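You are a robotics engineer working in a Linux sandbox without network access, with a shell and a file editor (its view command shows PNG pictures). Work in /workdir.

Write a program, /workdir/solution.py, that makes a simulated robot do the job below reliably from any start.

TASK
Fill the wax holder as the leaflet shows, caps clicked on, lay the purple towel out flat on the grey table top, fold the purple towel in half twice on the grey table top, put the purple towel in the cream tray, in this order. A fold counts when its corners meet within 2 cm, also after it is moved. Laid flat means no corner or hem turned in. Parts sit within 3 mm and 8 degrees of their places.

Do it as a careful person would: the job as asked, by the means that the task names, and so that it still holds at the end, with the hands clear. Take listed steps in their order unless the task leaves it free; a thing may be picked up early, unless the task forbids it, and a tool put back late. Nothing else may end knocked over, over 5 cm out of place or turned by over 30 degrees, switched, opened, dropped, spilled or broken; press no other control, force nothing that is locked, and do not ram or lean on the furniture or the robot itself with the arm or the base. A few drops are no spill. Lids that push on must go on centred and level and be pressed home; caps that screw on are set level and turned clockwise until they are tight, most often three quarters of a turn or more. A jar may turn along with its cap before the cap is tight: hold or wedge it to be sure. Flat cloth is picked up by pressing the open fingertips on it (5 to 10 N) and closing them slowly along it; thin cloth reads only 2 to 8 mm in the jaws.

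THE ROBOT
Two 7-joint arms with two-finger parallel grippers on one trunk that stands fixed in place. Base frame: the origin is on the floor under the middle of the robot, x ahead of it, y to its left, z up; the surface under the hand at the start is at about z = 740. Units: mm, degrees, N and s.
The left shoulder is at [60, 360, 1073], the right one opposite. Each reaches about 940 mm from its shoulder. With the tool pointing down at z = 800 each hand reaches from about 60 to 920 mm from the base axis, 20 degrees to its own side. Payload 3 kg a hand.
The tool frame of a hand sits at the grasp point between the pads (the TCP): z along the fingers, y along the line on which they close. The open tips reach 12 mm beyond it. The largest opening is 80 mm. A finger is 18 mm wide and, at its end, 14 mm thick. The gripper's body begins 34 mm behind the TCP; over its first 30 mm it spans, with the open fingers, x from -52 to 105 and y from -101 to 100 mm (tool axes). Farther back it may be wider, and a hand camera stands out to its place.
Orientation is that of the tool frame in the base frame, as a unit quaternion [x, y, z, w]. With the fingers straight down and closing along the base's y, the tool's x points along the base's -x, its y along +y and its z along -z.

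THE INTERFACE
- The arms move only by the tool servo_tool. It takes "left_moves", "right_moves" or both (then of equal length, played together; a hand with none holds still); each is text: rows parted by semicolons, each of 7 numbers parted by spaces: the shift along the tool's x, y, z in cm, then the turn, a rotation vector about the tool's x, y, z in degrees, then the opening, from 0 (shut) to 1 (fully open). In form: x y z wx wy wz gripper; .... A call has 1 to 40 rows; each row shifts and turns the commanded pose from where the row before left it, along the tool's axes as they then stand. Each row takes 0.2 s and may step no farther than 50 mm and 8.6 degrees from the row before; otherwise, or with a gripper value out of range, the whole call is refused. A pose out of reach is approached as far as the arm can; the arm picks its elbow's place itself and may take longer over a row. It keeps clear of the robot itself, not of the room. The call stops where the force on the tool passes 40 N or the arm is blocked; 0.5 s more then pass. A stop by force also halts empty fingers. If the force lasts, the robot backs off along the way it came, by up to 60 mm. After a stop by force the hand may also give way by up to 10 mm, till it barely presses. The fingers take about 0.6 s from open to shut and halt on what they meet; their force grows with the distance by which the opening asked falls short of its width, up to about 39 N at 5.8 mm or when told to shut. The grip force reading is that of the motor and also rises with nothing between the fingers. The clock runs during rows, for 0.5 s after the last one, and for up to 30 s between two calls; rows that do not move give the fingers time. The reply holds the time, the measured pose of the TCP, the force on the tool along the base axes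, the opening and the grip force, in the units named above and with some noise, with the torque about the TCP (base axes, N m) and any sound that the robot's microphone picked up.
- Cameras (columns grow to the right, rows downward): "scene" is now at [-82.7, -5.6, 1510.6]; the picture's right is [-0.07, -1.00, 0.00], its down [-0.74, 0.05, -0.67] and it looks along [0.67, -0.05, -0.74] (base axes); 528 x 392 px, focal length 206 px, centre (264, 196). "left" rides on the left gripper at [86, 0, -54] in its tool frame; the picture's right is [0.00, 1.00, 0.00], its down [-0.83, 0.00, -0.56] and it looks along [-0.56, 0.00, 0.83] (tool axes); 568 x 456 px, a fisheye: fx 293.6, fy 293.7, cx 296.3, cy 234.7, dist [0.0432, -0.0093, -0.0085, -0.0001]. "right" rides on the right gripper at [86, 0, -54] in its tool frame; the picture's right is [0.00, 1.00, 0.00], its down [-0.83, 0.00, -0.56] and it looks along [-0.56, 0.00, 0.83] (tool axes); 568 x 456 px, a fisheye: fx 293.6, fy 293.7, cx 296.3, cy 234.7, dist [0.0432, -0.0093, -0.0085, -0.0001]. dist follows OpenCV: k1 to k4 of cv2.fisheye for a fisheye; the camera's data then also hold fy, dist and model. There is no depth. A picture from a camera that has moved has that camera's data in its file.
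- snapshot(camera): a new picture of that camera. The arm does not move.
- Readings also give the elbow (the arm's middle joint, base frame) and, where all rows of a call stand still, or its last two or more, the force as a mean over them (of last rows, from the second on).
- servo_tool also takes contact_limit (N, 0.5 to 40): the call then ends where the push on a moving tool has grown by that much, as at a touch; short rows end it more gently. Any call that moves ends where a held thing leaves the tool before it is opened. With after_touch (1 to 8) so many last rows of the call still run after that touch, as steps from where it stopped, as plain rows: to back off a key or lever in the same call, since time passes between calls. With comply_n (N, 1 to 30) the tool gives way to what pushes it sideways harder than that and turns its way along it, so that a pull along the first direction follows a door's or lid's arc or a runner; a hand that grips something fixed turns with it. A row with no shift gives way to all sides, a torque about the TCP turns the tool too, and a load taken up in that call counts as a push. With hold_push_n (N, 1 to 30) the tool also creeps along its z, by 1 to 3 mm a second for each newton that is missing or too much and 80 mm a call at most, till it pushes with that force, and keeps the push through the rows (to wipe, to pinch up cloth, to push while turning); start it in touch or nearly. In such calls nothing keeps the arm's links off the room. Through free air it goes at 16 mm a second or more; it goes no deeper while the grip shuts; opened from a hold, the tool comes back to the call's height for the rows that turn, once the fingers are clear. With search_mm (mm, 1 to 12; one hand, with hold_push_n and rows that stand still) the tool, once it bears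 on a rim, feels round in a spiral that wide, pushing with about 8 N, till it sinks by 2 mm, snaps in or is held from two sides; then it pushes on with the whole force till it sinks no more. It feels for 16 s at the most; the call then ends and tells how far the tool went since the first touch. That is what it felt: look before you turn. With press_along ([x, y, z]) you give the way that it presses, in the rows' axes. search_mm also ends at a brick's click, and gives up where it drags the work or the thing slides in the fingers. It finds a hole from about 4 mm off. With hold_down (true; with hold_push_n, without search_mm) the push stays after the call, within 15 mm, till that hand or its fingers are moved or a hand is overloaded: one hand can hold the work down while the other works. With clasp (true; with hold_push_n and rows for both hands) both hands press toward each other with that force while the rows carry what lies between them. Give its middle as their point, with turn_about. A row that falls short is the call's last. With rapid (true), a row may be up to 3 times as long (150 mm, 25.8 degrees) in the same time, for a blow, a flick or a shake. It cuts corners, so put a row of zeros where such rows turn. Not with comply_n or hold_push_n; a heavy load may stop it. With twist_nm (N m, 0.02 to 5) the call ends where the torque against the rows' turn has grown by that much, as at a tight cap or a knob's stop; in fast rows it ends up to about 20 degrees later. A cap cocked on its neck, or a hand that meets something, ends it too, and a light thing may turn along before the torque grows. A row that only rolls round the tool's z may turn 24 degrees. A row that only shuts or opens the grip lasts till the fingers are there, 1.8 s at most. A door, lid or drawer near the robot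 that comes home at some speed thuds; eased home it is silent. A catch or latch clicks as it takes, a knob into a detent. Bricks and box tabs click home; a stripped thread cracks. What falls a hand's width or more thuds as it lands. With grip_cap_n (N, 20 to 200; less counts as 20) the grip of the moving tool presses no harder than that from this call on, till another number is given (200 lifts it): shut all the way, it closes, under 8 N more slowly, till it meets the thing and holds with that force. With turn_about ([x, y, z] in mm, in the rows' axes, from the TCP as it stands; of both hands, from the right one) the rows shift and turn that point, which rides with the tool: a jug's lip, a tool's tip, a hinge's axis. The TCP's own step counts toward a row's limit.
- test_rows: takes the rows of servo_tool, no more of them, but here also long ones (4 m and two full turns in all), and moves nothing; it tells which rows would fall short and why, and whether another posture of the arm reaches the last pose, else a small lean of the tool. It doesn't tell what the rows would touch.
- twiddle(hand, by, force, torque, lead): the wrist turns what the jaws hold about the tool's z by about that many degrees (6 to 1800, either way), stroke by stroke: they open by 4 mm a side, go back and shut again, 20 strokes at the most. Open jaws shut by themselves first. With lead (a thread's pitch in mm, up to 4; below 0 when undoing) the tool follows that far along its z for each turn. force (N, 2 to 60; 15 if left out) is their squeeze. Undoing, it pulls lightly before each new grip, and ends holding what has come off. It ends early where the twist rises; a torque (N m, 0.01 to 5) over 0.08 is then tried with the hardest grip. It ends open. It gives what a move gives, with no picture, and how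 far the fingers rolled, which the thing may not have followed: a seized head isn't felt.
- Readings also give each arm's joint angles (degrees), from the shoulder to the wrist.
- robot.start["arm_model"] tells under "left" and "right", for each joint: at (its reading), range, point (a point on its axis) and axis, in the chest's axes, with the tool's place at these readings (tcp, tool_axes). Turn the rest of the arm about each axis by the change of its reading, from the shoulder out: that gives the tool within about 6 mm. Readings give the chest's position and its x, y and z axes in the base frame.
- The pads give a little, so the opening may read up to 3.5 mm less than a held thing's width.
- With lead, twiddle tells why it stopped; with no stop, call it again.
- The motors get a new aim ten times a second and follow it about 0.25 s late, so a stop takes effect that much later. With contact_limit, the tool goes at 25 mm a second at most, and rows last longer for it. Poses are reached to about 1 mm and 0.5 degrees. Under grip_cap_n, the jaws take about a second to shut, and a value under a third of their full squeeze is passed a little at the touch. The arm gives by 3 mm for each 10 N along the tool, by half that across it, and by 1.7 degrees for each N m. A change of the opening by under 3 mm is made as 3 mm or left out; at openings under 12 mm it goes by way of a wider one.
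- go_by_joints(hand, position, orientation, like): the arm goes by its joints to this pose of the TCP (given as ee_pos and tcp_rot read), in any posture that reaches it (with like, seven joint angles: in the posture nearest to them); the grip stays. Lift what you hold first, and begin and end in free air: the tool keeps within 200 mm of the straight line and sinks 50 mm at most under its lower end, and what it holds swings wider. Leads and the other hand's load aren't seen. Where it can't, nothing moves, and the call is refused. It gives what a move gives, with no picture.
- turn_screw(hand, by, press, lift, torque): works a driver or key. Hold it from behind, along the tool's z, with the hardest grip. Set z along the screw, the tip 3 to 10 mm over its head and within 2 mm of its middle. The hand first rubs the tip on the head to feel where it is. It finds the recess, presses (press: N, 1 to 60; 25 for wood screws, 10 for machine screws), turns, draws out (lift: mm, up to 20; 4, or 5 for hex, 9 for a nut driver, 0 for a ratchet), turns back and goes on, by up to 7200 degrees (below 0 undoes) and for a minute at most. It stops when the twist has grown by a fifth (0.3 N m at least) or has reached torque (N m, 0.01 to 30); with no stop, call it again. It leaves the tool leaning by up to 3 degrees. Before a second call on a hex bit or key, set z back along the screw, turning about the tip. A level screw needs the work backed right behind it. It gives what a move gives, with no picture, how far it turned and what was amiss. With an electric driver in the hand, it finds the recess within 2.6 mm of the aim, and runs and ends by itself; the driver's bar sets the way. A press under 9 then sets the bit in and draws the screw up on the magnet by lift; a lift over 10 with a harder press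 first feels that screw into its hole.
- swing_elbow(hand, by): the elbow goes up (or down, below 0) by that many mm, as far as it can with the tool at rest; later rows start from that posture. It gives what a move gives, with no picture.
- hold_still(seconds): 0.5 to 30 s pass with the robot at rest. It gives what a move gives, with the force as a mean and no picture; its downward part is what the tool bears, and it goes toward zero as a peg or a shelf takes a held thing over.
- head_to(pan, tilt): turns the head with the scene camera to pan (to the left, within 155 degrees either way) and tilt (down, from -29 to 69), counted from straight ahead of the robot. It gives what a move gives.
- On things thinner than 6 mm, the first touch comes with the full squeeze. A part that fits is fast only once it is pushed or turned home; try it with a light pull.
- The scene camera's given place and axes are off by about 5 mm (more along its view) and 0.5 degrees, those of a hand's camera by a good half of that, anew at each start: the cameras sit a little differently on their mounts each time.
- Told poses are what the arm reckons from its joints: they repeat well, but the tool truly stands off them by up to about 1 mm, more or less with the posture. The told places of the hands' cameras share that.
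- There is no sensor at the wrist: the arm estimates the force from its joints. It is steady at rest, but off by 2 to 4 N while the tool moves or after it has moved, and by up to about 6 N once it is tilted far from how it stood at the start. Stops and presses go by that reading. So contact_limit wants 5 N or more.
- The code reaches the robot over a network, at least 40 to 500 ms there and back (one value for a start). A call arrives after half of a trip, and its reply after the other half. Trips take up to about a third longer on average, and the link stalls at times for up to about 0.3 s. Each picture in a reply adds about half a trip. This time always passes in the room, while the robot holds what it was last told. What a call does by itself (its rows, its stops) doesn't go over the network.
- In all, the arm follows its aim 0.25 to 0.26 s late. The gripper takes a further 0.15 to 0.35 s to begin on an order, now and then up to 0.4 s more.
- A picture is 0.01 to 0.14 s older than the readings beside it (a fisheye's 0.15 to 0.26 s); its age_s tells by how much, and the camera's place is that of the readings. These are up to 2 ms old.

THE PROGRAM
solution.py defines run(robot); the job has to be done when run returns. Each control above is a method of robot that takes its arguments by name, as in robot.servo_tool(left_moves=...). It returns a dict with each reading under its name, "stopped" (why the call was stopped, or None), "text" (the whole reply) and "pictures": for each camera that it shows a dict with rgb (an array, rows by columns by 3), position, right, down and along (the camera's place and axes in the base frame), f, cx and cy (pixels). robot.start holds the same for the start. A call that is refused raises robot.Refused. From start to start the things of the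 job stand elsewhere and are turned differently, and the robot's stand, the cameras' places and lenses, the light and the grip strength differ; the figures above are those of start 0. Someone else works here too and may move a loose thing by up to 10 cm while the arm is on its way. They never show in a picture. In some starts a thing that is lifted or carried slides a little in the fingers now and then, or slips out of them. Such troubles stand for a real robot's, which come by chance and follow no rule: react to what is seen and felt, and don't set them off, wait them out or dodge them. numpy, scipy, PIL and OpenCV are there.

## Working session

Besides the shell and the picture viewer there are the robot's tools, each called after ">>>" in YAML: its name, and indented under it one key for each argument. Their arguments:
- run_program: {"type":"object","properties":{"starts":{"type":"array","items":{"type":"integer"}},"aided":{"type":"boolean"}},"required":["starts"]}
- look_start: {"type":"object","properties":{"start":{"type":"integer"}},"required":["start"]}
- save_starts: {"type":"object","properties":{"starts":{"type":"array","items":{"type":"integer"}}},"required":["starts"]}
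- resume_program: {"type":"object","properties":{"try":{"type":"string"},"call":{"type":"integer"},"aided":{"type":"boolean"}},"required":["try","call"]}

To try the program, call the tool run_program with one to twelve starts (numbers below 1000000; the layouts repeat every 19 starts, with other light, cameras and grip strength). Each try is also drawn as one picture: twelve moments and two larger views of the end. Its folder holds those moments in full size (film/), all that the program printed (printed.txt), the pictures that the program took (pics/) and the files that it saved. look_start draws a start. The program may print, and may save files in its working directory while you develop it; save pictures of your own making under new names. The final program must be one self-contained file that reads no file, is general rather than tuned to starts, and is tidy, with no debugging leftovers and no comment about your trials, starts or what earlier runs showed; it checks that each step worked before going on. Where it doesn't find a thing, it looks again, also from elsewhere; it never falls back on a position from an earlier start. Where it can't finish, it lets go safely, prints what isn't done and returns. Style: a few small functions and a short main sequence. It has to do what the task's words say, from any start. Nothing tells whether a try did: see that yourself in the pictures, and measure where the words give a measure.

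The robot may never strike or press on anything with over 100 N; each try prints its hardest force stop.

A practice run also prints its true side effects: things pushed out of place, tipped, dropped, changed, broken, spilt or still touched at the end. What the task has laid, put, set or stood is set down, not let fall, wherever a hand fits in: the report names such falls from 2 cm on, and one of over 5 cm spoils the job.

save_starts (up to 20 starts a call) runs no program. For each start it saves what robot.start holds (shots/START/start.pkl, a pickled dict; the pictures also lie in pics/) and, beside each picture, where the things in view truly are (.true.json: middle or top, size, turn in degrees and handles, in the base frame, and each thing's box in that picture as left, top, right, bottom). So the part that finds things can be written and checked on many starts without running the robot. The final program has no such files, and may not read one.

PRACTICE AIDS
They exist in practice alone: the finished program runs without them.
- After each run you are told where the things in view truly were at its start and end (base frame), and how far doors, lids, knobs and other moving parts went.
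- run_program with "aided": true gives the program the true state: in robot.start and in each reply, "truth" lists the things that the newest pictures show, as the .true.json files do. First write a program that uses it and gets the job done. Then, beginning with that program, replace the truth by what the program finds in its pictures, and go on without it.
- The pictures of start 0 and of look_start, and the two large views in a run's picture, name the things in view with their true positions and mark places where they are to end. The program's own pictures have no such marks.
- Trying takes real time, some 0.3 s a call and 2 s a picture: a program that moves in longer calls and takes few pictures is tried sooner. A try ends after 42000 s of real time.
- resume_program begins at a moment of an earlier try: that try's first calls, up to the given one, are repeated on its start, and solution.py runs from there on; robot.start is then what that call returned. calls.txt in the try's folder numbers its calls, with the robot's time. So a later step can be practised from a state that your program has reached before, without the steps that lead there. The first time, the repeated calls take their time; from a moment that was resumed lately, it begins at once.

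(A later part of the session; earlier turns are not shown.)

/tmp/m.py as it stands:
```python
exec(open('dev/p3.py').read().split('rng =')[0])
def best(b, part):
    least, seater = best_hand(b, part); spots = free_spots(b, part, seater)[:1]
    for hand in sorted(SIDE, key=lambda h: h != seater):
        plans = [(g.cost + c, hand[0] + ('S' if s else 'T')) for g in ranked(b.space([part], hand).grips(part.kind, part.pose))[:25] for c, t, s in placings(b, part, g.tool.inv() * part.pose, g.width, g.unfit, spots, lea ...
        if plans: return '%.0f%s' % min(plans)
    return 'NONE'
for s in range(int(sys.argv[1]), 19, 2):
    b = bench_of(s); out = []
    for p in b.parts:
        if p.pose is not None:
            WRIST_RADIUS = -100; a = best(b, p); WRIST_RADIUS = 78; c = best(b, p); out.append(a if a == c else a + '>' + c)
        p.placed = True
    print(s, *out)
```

```bash
cd /workdir; cat src/d_plan.py; sed -n 1,140p src/e_holder.py; cat dev/b.sh dev/ov.sh dev/t.sh; ls dev runs | head -150
```

```text
# ---------------------------------------------------------------- planning

# An unfit grip serves only to bring a part to a better place on the table.
Grip = namedtuple("Grip", "cost tool width unfit")


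def corners_of(boxes):
    return np.array([corner for low, high in boxes for corner in product(*zip(low, high))])


def gap(boxes, points):
    """The least distance from the boxes to the points."""
    points = points[(points ** 2).sum(1) < 260 ** 2]
    outside = np.maximum(boxes[:, None, 0] - points, points - boxes[:, None, 1]).clip(0)
    return np.sqrt((outside ** 2).sum(-1).min(initial=1e4))


def ranked(options):
    return sorted((option for option in options if np.isfinite(option[0])), key=lambda option: option[0])


def strain(hand, tool):
    """How awkward a pose of the tool is for the arm; infinite where it is out of reach."""
    wrist, out = wrist_of(hand, tool), unit(at(tool.pos - SHOULDER[hand], 0))
    roll = lean_and_yaw(hand, *tool)[1] - heading(out) + 45 * SIDE[hand]
    cramped = max(0, 255 - np.linalg.norm(wrist[:2]))
    if wrist @ out < 170 or not LEAST_REACH < np.linalg.norm(wrist) < 716 or abs(roll) > 158:
        return np.inf
    stretched = max(0, np.linalg.norm(wrist) - 680)
    return stretched + cramped ** 2 / 40 + max(0, abs(roll) + cramped - 120) / 2 + abs(roll) / 50


@lru_cache
def ways_to_hold(kind):
    """Grips in a part's own frame, from its top and, for a cap, from its open end too."""
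    found = []
    for side, height, tilt in product((0,) if kind.round else (0, 90), kind.grips, range(-180, 180, 5)):
        if abs(tilt) <= 65 or kind.hollow and abs(tilt) >= 120:
            outline = [solid for solid in kind.solids if solid.foot < height - 8][-1].outline
            width = np.ptp(outline[:, int(side == 0)])
            tool = Pose((height if abs(tilt) < 90 else kind.height - height) * UP, facing(side, tilt))
            skin = tool.inv().apply(kind.skin)
            if gap(BODY, skin) > 2.5 and gap(fingers(width + 2), skin) > 0.3:
                found.append(Grip(abs(wrap(tilt, 180)) + 1.5 * (height - kind.grips[0]), tool, width, side > 0))
    return found


class Space:
    """The room that a hand has among obstacles, which are given as points."""

    def __init__(self, hand, obstacles):
        self.hand, self.obstacles, self.nearest = hand, obstacles, cKDTree(obstacles)

    def cost(self, tool, opening):
        """The cost of a pose of the hand; infinite where it can't be there."""
        cost = strain(self.hand, tool)
        if np.isinf(cost) or tool.apply(corners_of(fingers(opening)))[:, 2].min() < TABLE + 1:
            return np.inf
        room = min(tool.apply(corners_of(BODY))[:, 2].min() - TABLE,
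                   gap(np.concatenate([BODY, fingers(opening)]), tool.inv().apply(self.obstacles)),
                   self.nearest.query(SHOULDER[self.hand] + wrist_of(self.hand, tool))[0] - WRIST_RADIUS)
        return np.inf if room < 3 else cost + 60 * np.exp(-room / 8)

    def grips(self, kind, pose):
        """For each way to hold a part, the easiest pose of the tool that takes it where it is."""
        turned = [pose * standing(0, 0, spin, 0) for spin in kind.spins]
        if kind.round and lying(pose):
            turned = [one for one in turned if abs(one.rot.apply([0, 1, 0])[2]) < 0.05]
        for grip in ways_to_hold(kind):
            options = []
            for tool in (one * grip.tool for one in turned):
                if tool.tilt() < 119 or abs(tool.rot.apply([0, 1, 0])[2]) > 0.05:
                    continue
                lift = max(0, TABLE + 2.5 - tool.apply(corners_of(fingers(grip.width)))[:, 2].min(),
                           TABLE + 5 - tool.apply(corners_of(BODY))[:, 2].min())
                if lift < (5 if pose.tilt() < 45 else 9):
                    cost = grip.cost + self.cost(tool.raised(lift), grip.width + 14) + 2 * lift
                    options.append(grip._replace(cost=cost, tool=tool.raised(lift)))
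            yield from ranked(options)[:1]

    def seatings(self, kind, held, width, seat):
        """Poses of the tool that put a held part on its seat, the easiest first."""
        tools = [seat * standing(0, 0, spin, 0) * held.inv() for spin in kind.spins]
        return ranked((self.cost(tool, width + 8), tool) for tool in tools if tool.tilt() > 110)

    def set_downs(self, kind, held, width, spots):
        """Poses of the tool that stand a held part on the table, or lay it down if it is held upside down."""
        rest = kind.rests[int(held.tilt() < 90)]
        turns = [rest.rot * about("z", spin) * held.rot.inv() for spin in kind.spins]
        level = min(turns, key=lambda rot: 3 * abs(rot.apply([0, 1, 0])[2]) + rot.apply(UP)[2])
        if abs(level.apply([0, 1, 0])[2]) > 0.15:
            return []
        tilt = np.degrees(np.arctan2(-level.apply([1, 0, 0])[2], -level.apply(UP)[2]))
        depth, _, height = np.ptp((facing(0, tilt) * held.rot).apply(kind.skin), axis=0)
        settles = 0.6 * heading([height, depth]) * (height < 30)  # from this lean a low cap settles level by itself
        options = []
        for spot, yaw, lean in product(spots, range(0, 360, 45), {0, settles / 2, settles}):
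            tool = Pose(0 * UP, facing(yaw, tilt - lean * np.sign(tilt)))
            points = (tool * held).apply(kind.skin)
            tool = Pose(at(spot - points.mean(0)[:2], TABLE - points[:, 2].min()), tool.rot)
            options.append((self.cost(tool, width + 20) + lean + abs(tilt) / 2, tool))
        return ranked(options)

    def eased(self, tool):
        """The pose shifted toward or away from the shoulder, to where the arm turns the hand freely."""
        out = (tool.pos - SHOULDER[self.hand]) * [1, 1, 0]
        reach = np.linalg.norm(out)
        return Pose(tool.pos + out * (np.clip(reach, 400, 620) / reach - 1), tool.rot)

    def route(self, start, end, load=None):
        """Ways from one pose to another: up, across above all parts and clear of the obstacles, and down.

        The load is given as points in the tool frame; it is allowed to hang lower than it was gripped.
        """
        boxes = np.array([*BODY, *fingers(80)] + ([] if load is None else [[load.min(0), load.max(0)]]))
        stops = [start, self.eased(start), self.eased(end), end]
        poses = path(self.hand, Way(*start), [Way(*stop) for stop in stops], 25, 12)
        hang = min(pose.rot.apply(corners_of(boxes))[:, 2].min() for pose in poses) - 25 * (load is not None)
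        lowest = max(ABOVE_PARTS - hang, start.pos[2], end.pos[2])
        for height in np.arange(lowest, max(lowest + 1, 1250), 15):
            frames = (Pose(at(pose.pos, height), pose.rot) for pose in poses)
            if all(gap(boxes, frame.inv().apply(self.obstacles)) > 10 for frame in frames):
                break
        return [Way(at(stop.pos, height), stop.rot) for stop in stops] + [Way(*end)]


# ---------------------------------------------------------------- the table

# Where the hands look over the table from: x, y, yaw and tilt.
STATIONS = [(540, 330, 0, -15), (720, 380, 0, -10), (680, 200, -90, -15), (700, 300, -170, -20),
            (560, 520, -90, -15), (500, 120, -30, -15), (640, -20, -30, -10), (800, 150, -20, 0)]
Hold = namedtuple("Hold", "hand part pose width unfit first_seen")


class Part:
    def __init__(self, kind, seat):
        self.kind, self.seat = kind, standing(seat[0], seat[1], 0, seat[2])
        self.pose, self.placed, self.snapped = None, False, not kind.hollow


class Bench:
    """What is known of the things on the table, and the one hand that works among them at a time."""

    def __init__(self, rig):
        self.rig, self.hand = rig, "right"
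        self.parts = [Part(*step) for step in STEPS]
        self.corner = self.holder = self.leaflet = self.tray = self.hold = self.towel = self.place = None
        self.cloth, self.views = np.zeros((0, 3)), []

    def tool(self):
        return self.rig.tool(self.hand)

    def load(self):
        """The kind and the pose in the tool frame of what the working hand holds, as a list."""
        return [(self.hold.part.kind, self.hold.pose)] if self.hold and self.hold.hand == self.hand else []

    def things(self, without=()):
        found = [(HOLDER, self.holder), (LEAFLET, self.leaflet), (TRAY, self.tray)]
        for part in self.parts:
            pose = self.holder * part.seat if part.placed else part.pose
            found.append((part.kind, None if part in without else pose))
        return [(kind, pose) for kind, pose in found if pose is not None and kind not in without]

    def in_view(self, without=()):
        """The things that may hide something in a picture, the held part too."""
        return self.things(without) + [(kind, self.tool() * pose) for kind, pose in self.load()]

    def space(self, without=(), hand=None):
        points = [pose.apply(kind.skin) for kind, pose in self.things(without)]
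        return Space(hand or self.hand, np.concatenate([self.cloth, *points]))

    def filled_holder(self):
        return Kind("holder", HOLDER.solids + [solid.shifted(part.seat.pos) for part in self.parts if part.placed
                                               for solid in part.kind.solids])

    def base_of(self, part):
        """The part that a cap goes on."""
        return next((other for other in self.parts[:self.parts.index(part)]
                     if np.allclose(other.seat.pos[:2], part.seat.pos[:2])), None)

    def route_to(self, end, opening=None):
        ways = self.space().route(self.tool(), end, *[pose.apply(kind.skin) for kind, pose in self.load()])
        return [ways[0], ways[1]._replace(opening=opening), *ways[2:]]

    def move(self, ways, **limits):
        arrived = self.rig.move({self.hand: ways}, **limits)
        if self.load() and self.rig.width(self.hand) < 5:
            self.hold = None
            self.rig.wait(3)
            raise Surprise("the part slipped out")
        return arrived

    def follow(self, ways, **limits):
        if not self.move(ways, **limits):
            raise Surprise("the hand did not arrive")

    def rise(self):
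        self.move([Way(self.tool().pos + 30 * UP)], step=8)
        self.move([Way(at(self.tool().pos, max(self.tool().pos[2], ABOVE_PARTS + 25)))])

    def park(self):
        self.move(self.route_to(Pose(np.array([480.0, 520 * SIDE[self.hand], HIGH]), facing()))[:-1])
        if not self.load():
            self.rig.unwind(self.hand)

    def use(self, hand):
        """Give the table to one hand; the other waits at its side."""
        if hand != self.hand:
            self.park()
            self.hand = hand
        if self.rig.wound(hand) and not self.load():
            self.park()

    def look_from(self, tool):
        """A picture from a pose, or from above it where there is no room."""
        self.move(self.route_to(tool, None if self.load() else 80)[:None if self.space().cost(tool, 80) < 25 else -1])
        return self.rig.look(self.hand)

    def views_from(self, stations, height=HIGH):
        return [self.look_from(Pose(at(place, height), facing(yaw, tilt))) for *place, yaw, tilt in stations]


def calibrated(views, holder, things=(), slack=ON_TABLE):
    """Learn how a camera sits on its hand from its views of the holder; return the holder's pose."""
    for _ in range(3):
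        holder, score, _ = fit(views, HOLDER, holder, things, slack, calibrate=True)
    if score > 0.5:
        return holder
    views[0].mount[:] = 0


def calibrate_right(bench):
    for height in (950, 1000, HIGH):
        bench.use("right")
        out = (bench.holder.pos - SHOULDER["right"]) * [1, 1, 0]
        short = max(150, np.linalg.norm(out) - 700)
        x, y, _ = bench.holder.pos - short * unit(out)
        tilt = heading([height - 720, short + 86]) - 48
        views = bench.views_from([(x, y, heading(out) + turn, tilt) for turn in (-55, 0, 55)], height)
        if calibrated(views, bench.holder, bench.things([HOLDER]), np.zeros(6)):
            return
        survey(bench)
    raise Failed("the right hand's camera does not show the holder")


def find_tray(bench):
    """Find the tray by its light floor and its rim."""
    bench.use("right")
    x, views = max(bench.corner[0] + 230, 440), []
    for y in (-380, -260, -500):
        views += bench.views_from([(x, y, 0, -25), (x - 40, y + 50, 90, -25)])
        light = evidence(views, "white", 4) * (room_on_table(bench.corner, bench.things([TRAY])) > 24)
        outline = largest_patch(light > 0.35 * ndimage.uniform_filter(light, 25).max(), GRID)
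        middle, sides, yaw = cv2.minAreaRect(outline.astype(np.float32))
        found = fit(views, TRAY, standing(*middle, wrap(yaw + 90 * (sides[0] < sides[1]), 180)))
        if np.allclose(sorted(sides), [215, 260], atol=40) and found.score > 0.25:
            bench.tray = found.pose
            return
    raise Failed("the tray can't be found")


def survey(bench, thorough=False, calibrate=False):
    """Find the holder and all things round it afresh, from more places if one of them is missing."""
    bench.use("left")
cd /workdir; cat src/a_core.py src/b_things.py src/c_vision.py src/d_plan.py src/e_*.py src/f_*.py src/g_*.py dev/hook.py dev/truthy.py dev/run1.py "$@" 2>/dev/null > solution.py; python3 -c "import solution"
# usage: ov.sh run_folder...   short towel history
for d in "$@"; do echo "## $d"; grep -E "^   # (OVER|choose_corners|==|.*RAISED|hang |draw_nearer .*True|REL)|stopped in|out of reach|left the tool" runs/$d/log.txt | grep -v "test_rows\|changed by as much" | sed -n '/fill_holder ok\|OVER/,$p' | sed -E 's/^   # //; s/seen .* sides/sides/; s/own .* open/open/; s/ [0-9.]+s / /; s/choose_corners/cc/; s/\x27//g; s/F\[.* t[0-9.]+ //' | grep -v "${X:-^REL}" | cut -c1-${W:-190}; done
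cd /workdir; cat src/a_core.py src/b_things.py src/c_vision.py src/d_plan.py src/e_*.py src/f_*.py src/g_*.py dev/data.py dev/truthy.py ${1:-/tmp/m.py} 2>/dev/null > /tmp/t_$$.py; [ $# -gt 0 ] && shift; OMP_NUM_THREADS=1 OPENBLAS_NUM_THREADS=1 python3 /tmp/t_$$.py "$@"
dev:
a.png
att.py
b.png
b.sh
base.py
cl.py
data.py
drop.py
e1.py
e10.py
e11.py
e12.py
e13.py
e14.py
e15.py
e16.py
e17.py
e18.py
e2.py
e3.py
e4.py
e5.py
e6.py
e7.py
e8.py
e9.py
fallen.py
fl.py
geo.py
hook.py
layouts.py
m1.py
m2.py
m3.py
m4.py
m5.py
main1.py
main2.py
ov.sh
own.py
p1.py
p2.py
p3.py
run1.py
sc0.png
sc10.png
sheet.py
show.py
sq.py
t.sh
tips.py
tr.py
truthy.py
tw.py
v1.py
v2.py
v3.py
x1.py
x10.py
x2.py
x3.py
x4.py
x5.py
x6.py
x7.py
x8.py
x9.py
zoom.py

runs:
002_start0
003_start0
004_start0
005_start0
006_start0
007_start0
008_start0
009_start0
010_start0
011_start0
012_start0
013_start0
014_start0
015_start0
016_start0
017_start0
018_start0
019_start0
020_start0
021_start0
022_start0
023_start0
024_start0
025_start0
026_start0
027_start0
028_start0
029_start100
029_start101
029_start102
029_start103
030_start101
030_start103
030_start104
030_start105
030_start106
030_start107
030_start108
030_start109
031_start2
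032_start100
033_start100
034_start114
034_start116
034_start118
034_start120
035_start116
035_start120
035_start131
036_start133
036_start134
036_start136
036_start137
036_start139
036_start140
036_start141
036_start143
036_start145
036_start147
037_start147
038_start147
039_start147
040_start147
041_start147
042_start147
043_start147
044_start147
045_start147
046_start147
047_start147
048_start152
048_start155
048_start157
048_start160
048_start163
048_start165
049_start171
049_start173
049_start176
```

```bash
cd /workdir; cat dev/tw.py dev/fl.py dev/x5.py dev/x7.py dev/x9.py dev/data.py dev/zoom.py dev/show.py; sed -n 1,80p src/c_vision.py
```

```text
def own(rig=None):
    t = [t for t in SPY[0].truth if 'towel' in t['name']]
    return (np.array(t[0]['own_corners']), t[0].get('lies_open')) if t else (None, None)
def ri(a): return str(np.round(np.asarray(a, float)).astype(int).tolist()).replace(' ', '')
_ov = overlook
def overlook(bench, height=4):
    o = _ov(bench, height); c = corners_in(o); t, op = own()
    s = 'OVER d%03d seen %s sides %s area %.3f' % (SPY[0].k, ri(c), ri(sides_of(c)), cv2.contourArea(o.astype(np.float32)) / 409 / 296)
    if t is not None: s += ' own %s open %s' % (ri(t), op)
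    if t is not None: s += ' gaps %s' % ri([np.linalg.norm((t[i] - t[j])[:2]) for i in range(4) for j in range(i)])
    LOG(s)
    if LOUD: print(s)
    return o
_hp = hem_poses
def hem_poses(corners, *a):
    t, op = own(); s = '  hem %s own %s' % (ri(corners), None if t is None else ri(t)); LOG(s); return _hp(corners, *a)
trace('choose_corners', lambda a, r: [(h, '%.0f' % t.doubt, ri(t.point), ri(heading(t.outward)), m) for h, t, m in r])
trace('lies_flat', lambda a, r: r)
for n in ('pinch', 'hang', 'take_corners', 'towel_place', 'draw_nearer'): trace(n, lambda a, r: r)
def resumed(robot, folder=None):
    import glob
    folder = folder or sorted(glob.glob('../*_start%d/state.pkl' % start_no()))[0].split('/')[1]
    SPY.append(Spy(robot)); rig = Rig(SPY[0]); bench = Bench(rig)
    st = pickle.load(open('../%s/state.pkl' % folder, 'rb'))
    P = lambda p: None if p is None else Pose(p[0], Rotation.from_quat(p[1]))
    bench.corner = np.array([st[0], 600.]) if np.ndim(st[0]) == 0 else st[0]
    bench.holder, bench.leaflet, bench.tray = map(P, st[1:4]); rig.mount.update(st[4])
    for p in bench.parts: p.placed = p.snapped = True
    bench.towel = np.array([bench.corner[0] + 190, bench.tray.pos[1] + 340])
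    bench.place = towel_place(bench)
    return bench

_rel = release
def release(bench, hands, *a):
    if PICS:
        for h in hands: bench.rig.look(h)
    rig = bench.rig; LOG('REL d%03d %s' % (SPY[0].k, [(ri(rig.pos(h)), rig.width(h)) for h in hands]))
    _rel(bench, hands, *a)
PICS = False

LOUD = False
_carry = carry
def carry(bench, ways, **k):
    r = _carry(bench, ways, **k)
    if PICS == 2:
        for h in ways: bench.rig.look(h)
    return r
FL = {}
_so = swing_over
def swing_over(bench, starts, far, ahead, how, shares):
    rig = bench.rig
    if shares[0][0] < 0.2: FL['start'] = {h: rig.pos(h) for h in SIDE}; FL['w'] = [rig.width(h) for h in SIDE]
    else: FL['seen'] = far.copy(); FL['mid'] = own()[0]
    _so(bench, starts, far, ahead, how, shares)
    FL['end'] = {h: rig.pos(h) for h in SIDE}
_fold = fold
def fold(bench, outline, how):
    FL.clear(); FL['pre'] = own()[0]
    try: return _fold(bench, outline, how)
    finally:
        t = own()[0]
        if t is not None and FL.get('mid') is not None:
            pre, mid = FL['pre'], FL['mid']; s = 'F%d w%s' % (how.layers, FL['w'])
            if how.layers == 1:
                far = sorted(np.argsort(-pre[:, 0])[:2], key=lambda i: -pre[i, 1]); near = sorted(np.argsort(pre[:, 0])[:2], key=lambda i: -pre[i, 1])
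                FL1[:] = near
                side = unit((mid[far[0]] - mid[far[1]])[:2]); M = np.array([[side[1], -side[0]], side]).T
                for k, h in enumerate(SIDE):
                    f = mid[far[k], :2]
                    s += ' | %s L%.0f seen%s end%s moved%s err%s' % (h[0], ((f - FL['start'][h][:2]) @ M)[0], ri((FL['seen'][k] - f) @ M), ri((FL['end'][h][:2] - f) @ M), ri((t[far[k], :2] - f) @ M), ri((t[near[k]] - t[far[k]])[:2] @ M))
            else:
                far = np.argsort(-pre[:, 0])[:2]; near = np.argsort(pre[:, 0])[:2]
                ob, ib = sorted(far, key=lambda i: pre[i, 2]); ot, it = sorted(near, key=lambda i: pre[i, 2]); ORDER[:] = [ob, ib, it, ot]
                side = unit(FL['seen'][0] - FL['seen'][1]); M = np.array([[side[1], -side[0]], side]).T; f = mid[ob, :2]
                s += ' pre far%s near%s | L%.0f seen%s mid%s end%s moved%s | %s' % (ri((pre[ib] - pre[ob])[:2] @ M), ri((pre[it] - pre[ot])[:2] @ M), ((f - FL['start']['left'][:2]) @ M)[0], ri((FL['seen'][0] - f) @ M), ri((mid[ib, :2] - f) @ M), ri((FL['end']['left'][:2] - f) @ M), ri((t[ob, :2] - f) @ M), stack(M))
            print(s); LOG(s)
FL1, ORDER = [], []
def stack(M):
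    t = own()[0]; o = ORDER or list(np.argsort(t[:, 2]))
    return 'ib,it,ot %s max %.0f' % (ri((t[o[1:]] - t[o[0]])[:, :2] @ M), max(np.linalg.norm((t[i] - t[j])[:2]) for i in range(4) for j in range(i)))
_pit = put_in_tray
def put_in_tray(bench, outline):
    try: return _pit(bench, outline)
    finally:
        if own()[0] is not None:
            s = 'TRAY ' + stack(TRAYM(bench)); print(s); LOG(s)
def TRAYM(bench):
    x = bench.tray.rot.apply([1, 0, 0])[:2] * (1 if bench.tray.pos[0] > 520 else -1); return np.array([[-x[1], x[0]], -x]).T

_sc = gather
def gather(bench, outline):
    r = _sc(bench, outline); bench.rig.look('right'); c = corners_in(outline); a = ahead_of(c)
    s = 'SCOOP %s w %.1f z %.1f %s' % (r, bench.rig.width('right'), bench.rig.pos('right')[2], '' if own()[0] is None else stack(np.array([a, [-a[1], a[0]]]).T)); print(s); LOG(s)
    return r
_if = is_folded
def is_folded(outline, how):
    r = _if(outline, how); s = ' is_folded %s %s %.3f' % (r, ri(sides_of(corners_in(outline))), area_of(outline)); print(s); LOG(s); return r
def dump(bench, name='state.pkl'):
    tp = lambda p: None if p is None else (p.pos, p.rot.as_quat())
    pickle.dump((bench.corner, tp(bench.holder), tp(bench.leaflet), tp(bench.tray), bench.rig.mount, SPY[0].n, SPY[0].k, bench.cloth), open(name, 'wb'))
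def stage(name):
    f = globals()[name]
    def g(bench, *a):
        r = f(bench, *a); s = '== %s ok call %d t%.0f' % (name, SPY[0].n, bench.rig.now['time']); print(s); LOG(s); dump(bench); return r
    globals()[name] = g
for n in ('fill_holder', 'lay_flat', 'fold', 'spin', 'put_in_tray'): stage(n)
_run = run
def run(robot):
    SPY.append(Spy(robot)); _run(SPY[0])
    t, op = own()
    if t is not None: print('END own', ri(t), 'gaps', ri([np.linalg.norm((t[i] - t[j])[:2]) for i in range(4) for j in range(i)]))
def run(robot):
    bench = resumed(robot); bench.cloth = at(bench.towel, 750)[None]
    try: put_towel_away(bench)
    except (Failed, Surprise) as e: print(repr(e))
    leave(bench)
    t, op = own()
    if t is not None: print('END own', ri(t), 'gaps', ri([np.linalg.norm((t[i] - t[j])[:2]) for i in range(4) for j in range(i)]))
def run(robot):
    bench = resumed(robot); bench.towel = np.array([565, 0.])
    try: put_in_tray(bench, fold(bench, overlook(bench, 10), SECOND_FOLD))
    except Surprise as e: print(repr(e))
import glob, pickle, json, sys
from PIL import Image
def load_run(folder):
    return [pickle.load(open(f, 'rb')) for f in sorted(glob.glob(folder + '/d[0-9][0-9][0-9].pkl'))]
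def sheet(ims, out='dev/a.png', cols=3):
    H = max(i.shape[0] for i in ims); W = max(i.shape[1] for i in ims); rows = -(-len(ims) // cols)
    S = np.zeros((H * rows, W * cols, 3), np.uint8)
    for k, im in enumerate(ims):
        if im.ndim == 2: im = np.dstack([im] * 3)
        S[k // cols * H:k // cols * H + im.shape[0], k % cols * W:k % cols * W + im.shape[1]] = im
    Image.fromarray(S).save(out)
def layout(s):
    T = []
    for f in glob.glob('shots/%d/pics/*.true.json' % s) + glob.glob('shots/%d/*.true.json' % s):
        j = json.load(open(f)); T += j if isinstance(j, list) else j.get('things', j.get('truth', []))
    out = {}
    for t in T:
        if 'centre' in t and 'size' in t: out[t['name'], tuple(np.round(np.array(t['centre']) / 10))] = t
    return list(out.values())
def state_of(folder):
    st = pickle.load(open(folder + '/state.pkl', 'rb')); b = Bench(None)
    P = lambda p: Pose(p[0], Rotation.from_quat(p[1]))
    b.corner = np.array([st[0], 600.]) if np.ndim(st[0]) == 0 else st[0]; b.holder, b.leaflet, b.tray = map(P, st[1:4])
    for p in b.parts: p.placed = p.snapped = True
    return b
def ri(a): return str(np.round(np.asarray(a, float)).astype(int).tolist()).replace(' ', '')
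def outline_of(folder, k, height=4):
    D = [pickle.load(open(folder + '/d%03d.pkl' % i, 'rb')) for i in (k - 1, k)]
    V = [views_of([d], d[6])[0] for d in D]; t = [t for d in D for t in d[2] if 'towel' in t['name']][-1]
    return towel_outline(V, np.array(t['centre'][:2], float), height), np.array(t['own_corners']), V
# usage: run k... ; crops round the true corners (mean of those given by C=...)
import os
ims=[]; R=int(os.environ.get('R',130)); C=[int(c) for c in os.environ.get('C','0123')]
for k in sys.argv[1:]:
    if '_' in k: run=k; continue
    d=pickle.load(open('runs/%s/d%03d.pkl'%(run,int(k)),'rb')); v=views_of([d],d[6])[0]
    t=np.array([t for t in d[2] if 'towel' in t['name']][0]['own_corners'],float)
    P=v.project(t); p=P[C].mean(0); s=390/R
    im=cv2.getRectSubPix(v.rgb,(R,R),tuple(map(float,p)))
    im=cv2.resize((im*170/v.level).clip(0,255).astype(np.uint8),(390,390),interpolation=cv2.INTER_CUBIC)[::-1,::-1].copy()
    for q,z in zip(P,t[:,2]):
        c=tuple(np.round(194.5-(q-p)*s).astype(int).tolist()); cv2.circle(im,c,3,(255,255,0),1); cv2.putText(im,'%d'%(z-740),(c[0]+4,c[1]),0,.35,(255,255,0))
    cv2.putText(im,run[-3:]+' '+k+d[0][0],(2,14),0,.5,(255,0,0)); ims.append(im)
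sheet(ims,cols=4)
D = load_run(sys.argv[1])
ims=[]
for k in sys.argv[2:]:
    d=D[int(k)-1]
    v = views_of([d], d[6])[0]
    t=[t for t in d[2] if 'towel' in t['name']]
    im = draw(v, []).copy()[::-1,::-1].copy()
    if t:
      for p in v.project(np.array(t[0]['own_corners'],float)): cv2.circle(im, tuple(np.round(p).astype(int).tolist()), 4, (255,255,0), 1)
    im=im[::-1,::-1].copy(); cv2.putText(im,k+d[0][0],(5,450),0,0.6,(255,255,0),1)
    ims.append(im)
sheet(ims)


# ---------------------------------------------------------------- seeing

# Middle of the hue, its tolerance and the least saturation.
HUES = {"yellow": (42, 13, 0.62), "wood": (30, 14, 0.33), "pink": (344, 20, 0.25),
        "green": (132, 35, 0.25), "blue": (210, 20, 0.25), "purple": (268, 26, 0.18)}
LIT_FROM_ABOVE = ("white", "dark")
CELL = 4.0
GRID = np.stack(np.meshgrid(np.arange(140, 1200, CELL), np.arange(-700, 800, CELL), indexing="ij"), -1)
LEVELS = (8, 22, 40, 62, 88)
ON_TABLE = np.array([30, 30, 0, 0, 0, 30])
MOUNT_SLACK = np.array([3, 3, 6, 0.3, 0.3, 0.3])


def sample(image, pixels):
    flat = pixels.reshape(-1, pixels.shape[-2], 2).astype(np.float32)
    values = cv2.remap(image, flat, None, cv2.INTER_LINEAR, borderMode=cv2.BORDER_REPLICATE)
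    return values.reshape(pixels.shape[:-1] + image.shape[2:])


def light_of(rgb):
    """The colour cast of a picture and the brightness of what is grey in it."""
    pixels, cast = rgb[::3, ::3][rgb[::3, ::3].max(2) > 45], 1
    hues = pixels / pixels.mean(1, keepdims=True)
    for tolerance in (0.24, 0.18, 0.14):
        spread = np.ptp(hues / cast, axis=1)
        grey = spread < max(tolerance, np.percentile(spread, 20))
        cast = np.median(hues[grey], axis=0)
    return cast, np.median(pixels[grey])


class View:
    """A picture from a hand's camera; mount is the correction of the camera's told place."""

    def __init__(self, picture, tool, opening, mount):
        self.lens, self.tool, self.mount, self.maps = picture, tool, mount, {}
        axes = np.array([picture["right"], picture["down"], picture["along"]], float)
        self.told = Pose(np.array(picture["position"], float), Rotation.from_matrix(axes.T))
        self.hand = [block(low - [1, 1, 0], high + 1) for low, high in [BODY[0], *fingers(opening + 2)]]
        rgb = picture["rgb"].astype(np.float32)
        soft = cv2.GaussianBlur(rgb, (0, 0), 0.9)
        cast, self.level = light_of(soft)
        self.rgb, self.soft = rgb / cast, soft / cast

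    def camera(self, change=np.zeros(6)):
        return self.told * nudge(self.mount + change)

    def project(self, points, change=np.zeros(6)):
        local = self.camera(change).inv().apply(points)
        radius = np.hypot(local[..., 0], local[..., 1]) + 1e-9
        angle = np.arctan2(radius, local[..., 2]).clip(max=1.3)
        scale = angle * np.polyval([*self.lens["dist"][::-1], 1], angle ** 2) / radius
        focal, centre = [self.lens["f"], self.lens["fy"]], [self.lens["cx"], self.lens["cy"]]
        return local[..., :2] * scale[..., None] * focal + centre

    def sees(self, points, things=()):
        """Whether each point is in the picture and hidden neither by the hand nor by the things."""
        pixels, eye = self.project(points), self.camera().pos
        seen = ((pixels > 5) & (pixels < np.array(self.rgb.shape[1::-1]) - 6)).all(1)
        seen &= np.linalg.norm(pixels - [self.lens["cx"], self.lens["cy"]], axis=1) < 1.03 * self.lens["f"]
        for solids, pose in [(self.hand, self.tool)] + [(kind.solids, pose) for kind, pose in things]:
            into = pose.inv()
            for solid in solids:
                seen[seen] = ~solid.blocks(into.apply(eye), into.apply(points[seen]))
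        return seen

    def likeness(self, colour):
        """How much each pixel has of a colour: about 0 on the table and 1 on a thing of that colour."""
        if colour not in self.maps:
            low, high = self.soft.min(2), self.soft.max(2)
            if colour in ("dark", "shaded"):
                value = -np.log(high + 8) / 0.45
            elif colour == "rim":
                value = cv2.morphologyEx(np.log(high + 8), cv2.MORPH_TOPHAT, np.ones((7, 7))) / 0.2 - 0.2
            elif colour == "grey":
                value = (high - low < 0.1 * high + 2) & (abs(np.log((high + 1) / self.level) + 0.1) < 0.5)
            elif colour == "white":
                around = cv2.medianBlur(high.clip(0, 255).astype(np.uint8), 131)
                value = (np.log((low + 8) / (np.minimum(around, self.level) + 8)) / 0.45).clip(0)
```

```bash
cd /workdir; sed -n 80,135p src/c_vision.py; cat dev/hook.py; nproc; free -g; ls runs | tail -60; for d in 074_start209 074_start211 074_start216 074_start221; do cat runs/$d/printed.txt | cut -c1-260; done
```

```text
                value = (np.log((low + 8) / (np.minimum(around, self.level) + 8)) / 0.45).clip(0)
            else:
                middle, tolerance, least = HUES[colour]
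                hue = cv2.cvtColor(self.soft, cv2.COLOR_RGB2HSV)[..., 0]
                value = (2.5 * (1 - abs(wrap(hue - middle)) / tolerance)).clip(0, 1)
                value *= (((high - low) / (high + 4) - least) / 0.2 + 0.5).clip(0, 1)
            self.maps[colour] = value.astype(np.float32)
        return self.maps[colour]

    def level_plane(self, grid, height):
        """Where a grid's points at a height above the table are in the picture, and which are seen."""
        key = (*grid[0, 0], height)
        if key not in self.maps:
            points = np.dstack([grid, np.full(grid.shape[:2], TABLE + height)])
            seen = self.sees(points[1::3, 1::3].reshape(-1, 3)).reshape(points[1::3, 1::3].shape[:2])
            seen = cv2.resize(seen.astype(np.uint8), grid.shape[1::-1], interpolation=cv2.INTER_NEAREST)
            self.maps[key] = self.project(points), seen
        return self.maps[key]


def evidence(views, colour, height):
    """The mean likeness that the views give to the grid's points at a height."""
    total, count = 0, 0
    for view in views:
        pixels, seen = view.level_plane(GRID, height)
        total, count = total + seen * sample(view.likeness(colour), pixels).clip(max=1.4), count + seen
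    return (total / np.maximum(count, 1.5)).astype(np.float32)


def outline_in(view, solid, pose, things):
    """The marks on a solid's outline that a view shows, and the outward direction at each in the picture."""
    eye = pose.inv().apply(view.camera().pos)
    shown = solid.normals @ eye > solid.offsets
    if solid.colour in LIT_FROM_ABOVE:
        shown &= pose.rot.apply(solid.normals)[:, 2] > 0.3
    if solid.colour == "rim":
        shown &= solid.normals[:, 2] < -0.9
    first, second = shown[solid.faces].T
    chosen = np.flatnonzero(first != second)
    chosen = chosen[view.sees(pose.apply(solid.marks[chosen]), things)]
    marks, faces = solid.marks[chosen], solid.faces[chosen]
    one, other = solid.normals[faces[:, 0]], solid.normals[faces[:, 1]]
    run = np.cross(one, other) * np.where(first[chosen], 1, -1)[:, None]
    along = view.project(pose.apply(marks + run)) - view.project(pose.apply(marks))
    return marks, along[:, ::-1] * [-1, 1] / np.linalg.norm(along, axis=1)[:, None]


def find_edges(view, colour, pixels, outward, reach):
    """Look along the outward directions for where a colour ends: how far off, and how plainly."""
    steps = np.arange(-reach - 2.5, reach + 2.6, 0.5)
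    line = pixels[:, None] + steps[:, None] * outward[:, None]
    likeness = sample(view.likeness(colour), line)
    drop = (likeness[:, 1:-9] - likeness[:, 9:-1] + likeness[:, 3:-7] - likeness[:, 7:-3]) / 1.7
    drop = abs(drop) if colour == "shaded" else likeness[:, 5:-5] / 2 if colour == "rim" else drop
    best = (drop * (1 - 0.4 * (steps[5:-5] / reach) ** 2)).argmax(1)
    index = np.arange(len(best))


# ================================================================ dev hooks
import os, time, pickle
VERB = False
def run_no(): return int(os.getcwd().split('/')[-1].split('_')[0])
def start_no(): return int(os.getcwd().split('start')[-1].split('_')[0])
def r1(v): return str(np.round(np.asarray(v, float), 1).tolist()).replace(' ', '')
TRUTH = {}
class Spy:
    def __init__(s, robot): s.r = robot; s.start = robot.start; s.Refused = robot.Refused; s.n = 0; s.k = 0; s.note(robot.start); s.log = open('log.txt', 'w')
    def note(s, r):
        seen = {}; s.truth = r.get('truth') or []
        for t in r.get('truth', []) or []: seen.setdefault(t['name'], []).append(t)
        TRUTH.update(seen); s.seen = seen
    def __getattr__(s, name):
        f = getattr(s.r, name)
        def call(**kw):
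            r = f(**kw); s.n += 1
            if name == 'snapshot': s.note(r)
            known = ('time', 'left_', 'right_', 'chest', 'head pan', 'left joints', 'right joints', 'stops so far')
            e = [l for l in r['text'].split('\n') if not l.startswith(known)]
            line = '%d %s %s' % (s.n, name, {k: v for k, v in kw.items() if not k.endswith('moves')})
            for h in ('left', 'right'):
                if h + '_moves' in kw and h + '_ee_pos' in r:
                    line += ' | %s n%d %s F%s w%s/%s j%s' % (h[0], kw[h + '_moves'].count(';') + 1, r1(r[h + '_ee_pos']), r1(r[h + '_contact_force']), r[h + '_grip_width'], r[h + '_gripper_force'], str(np.round(r[h + '_joint angles']).astype(int).tolist()).replace(' ', ''))
            line += ' t%s %s' % (r.get('time'), e if name != 'snapshot' else '')
            s.log.write(line + '\n'); s.log.flush()
            if VERB: print(line)
            return r
        return call
def say(rig, *a):
    print(*a); rig.robot.log.write('   # ' + ' '.join(map(str, a)) + '\n')
2
               total        used        free      shared  buff/cache   available
Mem:               3           0           3           0           0           3
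Swap:              0           0           0
036_start136
036_start137
036_start139
036_start140
036_start141
036_start143
036_start145
036_start147
037_start147
038_start147
039_start147
040_start147
041_start147
042_start147
043_start147
044_start147
045_start147
046_start147
047_start147
048_start152
048_start155
048_start157
048_start160
048_start163
048_start165
049_start171
049_start173
049_start176
049_start178
049_start183
049_start189
050_start189
051_start183
052_start183
053_start183
054_start183
055_start183
056_start183
057_start192
057_start195
058_start183
059_start183
060_start183
061_start183
062_start183
063_start183
064_start183
065_start171
066_start171
067_start171
068_start171
069_start171
070_start171
071_start171
072_start171
073_start157
074_start209
074_start211
074_start216
074_start221
looking again: the talc shaker is not where it was
== fill_holder ok call 228 t375
looking again: the towel's corner can't be taken
== lay_flat ok call 360 t621
 is_folded True [299,202,309,206] 0.500
F1 w[3.8, 3.8] | l L395 seen[3,1] end[-34,-46] moved[0,0] err[-8,-24] | r L380 seen[5,-1] end[-38,15] moved[3,-1] err[4,-18]
== fold ok call 384 t655
== spin ok call 395 t680
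 is_folded True [212,143,213,150] 0.256
F2 w[6.2, 7.1] pre far[17,4] near[23,-10] | L257 seen[17,4] mid[13,-1] end[-46,-26] moved[0,0] | ib,it,ot [[13,-1],[5,-12],[5,-3]] max 14
== fold ok call 419 t712
SCOOP None w 79.9 z 854.7 ib,it,ot [[10,-6],[0,-16],[0,-2]] max 16
 is_folded True [208,144,207,146] 0.248
SCOOP None w 79.8 z 853.4 ib,it,ot [[19,-15],[5,-18],[2,-6]] max 24
 is_folded True [205,144,210,150] 0.248
SCOOP None w 80.0 z 853.2 ib,it,ot [[18,-11],[6,-18],[3,-5]] max 21
 is_folded False [198,145,182,148] 0.226
TRAY ib,it,ot [[-15,-15],[-19,-1],[-6,-2]] max 21
looking again: the towel has come unfolded
== lay_flat ok call 627 t1101
 is_folded True [298,200,303,206] 0.497
F1 w[3.6, 4.2] | l L396 seen[3,1] end[-35,-44] moved[0,0] err[-4,-15] | r L380 seen[4,0] end[-38,16] moved[2,0] err[-1,-12]
== fold ok call 651 t1136
== spin ok call 662 t1159
 is_folded True [213,147,213,156] 0.261
F2 w[6.5, 9.1] pre far[11,-2] near[14,-5] | L249 seen[7,7] mid[-1,-4] end[-57,-22] moved[0,0] | ib,it,ot [[-1,-1],[14,-10],[-5,-6]] max 19
== fold ok call 703 t1213
SCOOP None w 80.0 z 856.5 ib,it,ot [[-10,-1],[9,-14],[-7,-3]] max 23
 is_folded True [203,149,207,154] 0.253
SCOOP None w 80.0 z 855.0 ib,it,ot [[-3,-5],[15,-17],[1,-6]] max 22
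 is_folded True [203,150,208,152] 0.251
SCOOP None w 79.6 z 855.3 ib,it,ot [[1,7],[18,-1],[3,13]] max 21
 is_folded True [208,149,207,156] 0.257
TRAY ib,it,ot [[6,-4],[-8,-16],[11,-8]] max 21
looking again: the towel is not in the tray
== lay_flat ok call 918 t1607
 is_folded True [299,206,300,212] 0.510
F1 w[4.2, 4.2] | l L378 seen[6,2] end[-36,-40] moved[0,0] err[14,-14] | r L381 seen[2,0] end[-38,19] moved[4,2] err[-1,-12]
== fold ok call 942 t1640
== spin ok call 953 t1662
 is_folded True [204,146,209,156] 0.250
F2 w[6.2, 7.0] pre far[11,-2] near[14,9] | L250 seen[17,5] mid[11,-2] end[-46,-28] moved[0,0] | ib,it,ot [[11,0],[17,0],[-1,-6]] max 19
== fold ok call 977 t1691
SCOOP True w 14.4 z 761.3 ib,it,ot [[8,11],[7,21],[1,16]] max 22
 is_folded True [160,208,150,205] 0.258
TRAY ib,it,ot [[8,11],[13,11],[-5,10]] max 18
== put_in_tray ok call 1005 t1751
done
END own [[483,-327,747],[473,-332,773],[472,-314,753],[472,-319,748]] gaps [11,17,18,14,13,5]
== fill_holder ok call 294 t464
looking again: the towel's corner can't be taken
== lay_flat ok call 430 t752
 is_folded True [297,206,300,212] 0.508
F1 w[4.1, 4.2] | l L374 seen[4,3] end[-36,-39] moved[0,1] err[14,-12] | r L373 seen[0,-1] end[-41,17] moved[2,1] err[-2,-12]
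== fold ok call 454 t790
== spin ok call 465 t814
 is_folded True [210,140,209,155] 0.244
F2 w[6.6, 9.4] pre far[12,-1] near[10,12] | L251 seen[20,2] mid[9,0] end[-43,-31] moved[0,0] | ib,it,ot [[9,4],[14,-4],[-9,-14]] max 25
== fold ok call 489 t850
SCOOP None w 79.6 z 851.6 ib,it,ot [[6,-1],[11,-9],[-6,-14]] max 17
 is_folded True [202,144,207,153] 0.243
SCOOP True w 15.8 z 763.1 ib,it,ot [[10,13],[17,16],[1,-14]] max 34
 is_folded True [142,210,157,208] 0.248
TRAY ib,it,ot [[11,-5],[11,-6],[-8,-11]] max 20
== put_in_tray ok call 536 t953
done
END own [[462,-447,748],[451,-439,773],[456,-458,756],[457,-458,750]] gaps [14,13,20,12,20,1]
looking again: the part slipped out
SLID oil bottle [1.0,-0.0,5.7] [0.0,0.0,0.0]
== fill_holder ok call 267 t459
looking again: the towel's corner can't be taken
looking again: the towel slipped out
looking again: the towel's corner can't be taken
looking again: the towel's corner can't be taken
looking again: the towel's corner can't be taken
the towel does not lie flat; not done: lay out and fold the towel and put it in the tray
END own [[518,-29,751],[730,-112,778],[699,-39,743],[872,-155,744]] gaps [228,181,79,376,148,208]
== fill_holder ok call 292 t513
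looking again: the towel slipped out
looking again: the towel's corner can't be taken
== lay_flat ok call 651 t1257
 is_folded True [300,209,303,209] 0.516
F1 w[2.9, 2.9] | l L397 seen[1,1] end[-40,-43] moved[0,0] err[-10,-15] | r L391 seen[2,-4] end[-40,13] moved[0,0] err[-17,-12]
== fold ok call 675 t1296
== spin ok call 686 t1323
 is_folded False [193,291,214,281] 0.455
F2 w[5.9, 6.6] pre far[15,-16] near[13,-14] | L259 seen[-82,3] mid[12,-20] end[-232,-44] moved[0,0] | ib,it,ot [[12,-20],[-282,-44],[-290,-28]] max 302
looking again: the fold's corners don't meet
== lay_flat ok call 923 t1803
 is_folded True [300,200,306,207] 0.500
F1 w[3.1, 3.3] | l L395 seen[2,0] end[-34,-48] moved[-1,0] err[-10,-19] | r L367 seen[10,-2] end[-33,11] moved[10,-3] err[2,-8]
== fold ok call 947 t1838
== spin ok call 958 t1865
 is_folded True [212,145,214,149] 0.251
F2 w[6.8, 8.1] pre far[7,0] near[18,-14] | L257 seen[9,4] mid[8,-5] end[-53,-29] moved[0,0] | ib,it,ot [[8,-5],[1,-15],[-6,-3]] max 15
== fold ok call 982 t1901
SCOOP None w 80.1 z 853.3 ib,it,ot [[8,-5],[3,-11],[-1,1]] max 12
 is_folded True [209,149,203,142] 0.244
SCOOP True w 14.3 z 760.9 ib,it,ot [[11,2],[3,-1],[-2,1]] max 13
 is_folded True [146,206,150,219] 0.254
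TRAY ib,it,ot [[10,-6],[3,-9],[-2,4]] max 16
== put_in_tray ok call 1029 t2002
done
END own [[532,-472,750],[530,-464,759],[543,-460,760],[539,-462,747]] gaps [8,16,14,12,9,4]
```

```bash
cd /workdir; grep -n "OVER\|SCOOP\|REL\|== " runs/074_start211/log.txt | tail -16 | cut -c1-250; ls runs/074_start211/d*.pkl | tail -2; R=110 C=0123 sh dev/t.sh dev/zoom.py 074_start211 $(ls runs/074_start211/d*.pkl | tail -12 | sed 's/.*d\([0-9]*\).pkl/\1/')
```

```text
627:   # OVER d072 seen [[260,157],[246,-175],[485,-131],[429,137]] sides [333,243,273,171] area 0.468 own [[382,85,743],[273,137,743],[242,-162,745],[484,-129,744]] open 0.48 gaps [121,284,301,237,340,244]
667:   # REL d074 [('[304,113,769]', 5.3), ('[305,-129,769]', 4.4)]
676:   # OVER d076 seen [[263,142],[261,-153],[672,-153],[678,144]] sides [295,411,297,416] area 1.008 own [[668,-154,743],[674,141,743],[263,141,743],[262,-150,744]] open 1.0 gaps [295,501,411,406,504,291]
678:   # == lay_flat ok call 430 t752
706:   # REL d080 [('[547,99,772]', 4.2), ('[539,-138,772]', 4.2)]
715:   # OVER d082 seen [[386,141],[377,-157],[583,-167],[598,132]] sides [297,206,300,212] area 0.508 own [[582,-154,743],[583,139,743],[597,127,756],[580,-166,762]] open 0.51 gaps [293,281,18,12,305,293]
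718:   # == fold ok call 454 t790
724:   # REL d082 [('[435,-6,760]', 80.1)]
733:   # OVER d084 seen [[278,84],[293,-122],[587,-92],[577,109]] sides [207,296,201,300] area 0.488 own [[563,105,743],[277,73,743],[287,85,756],[575,104,762]] open 0.51 gaps [288,277,16,12,300,289]
734:   # == spin ok call 465 t814
762:   # REL d088 [('[476,69,788]', 6.6), ('[477,-84,789]', 9.4)]
771:   # OVER d090 seen [[376,93],[399,-116],[539,-107],[530,102]] sides [210,140,209,155] area 0.244 own [[518,101,743],[509,87,777],[532,97,754],[527,105,751]] open 0.28 gaps [17,15,25,10,25,9]
774:   # == fold ok call 489 t850
805:   # SCOOP None w 79.6 z 851.6 ib,it,ot [[6,-1],[11,-9],[-6,-14]] max 17
823:   # SCOOP True w 15.8 z 763.1 ib,it,ot [[10,13],[17,16],[1,-14]] max 34
835:   # == put_in_tray ok call 536 t953
runs/074_start211/d097.pkl
runs/074_start211/d098.pkl
```

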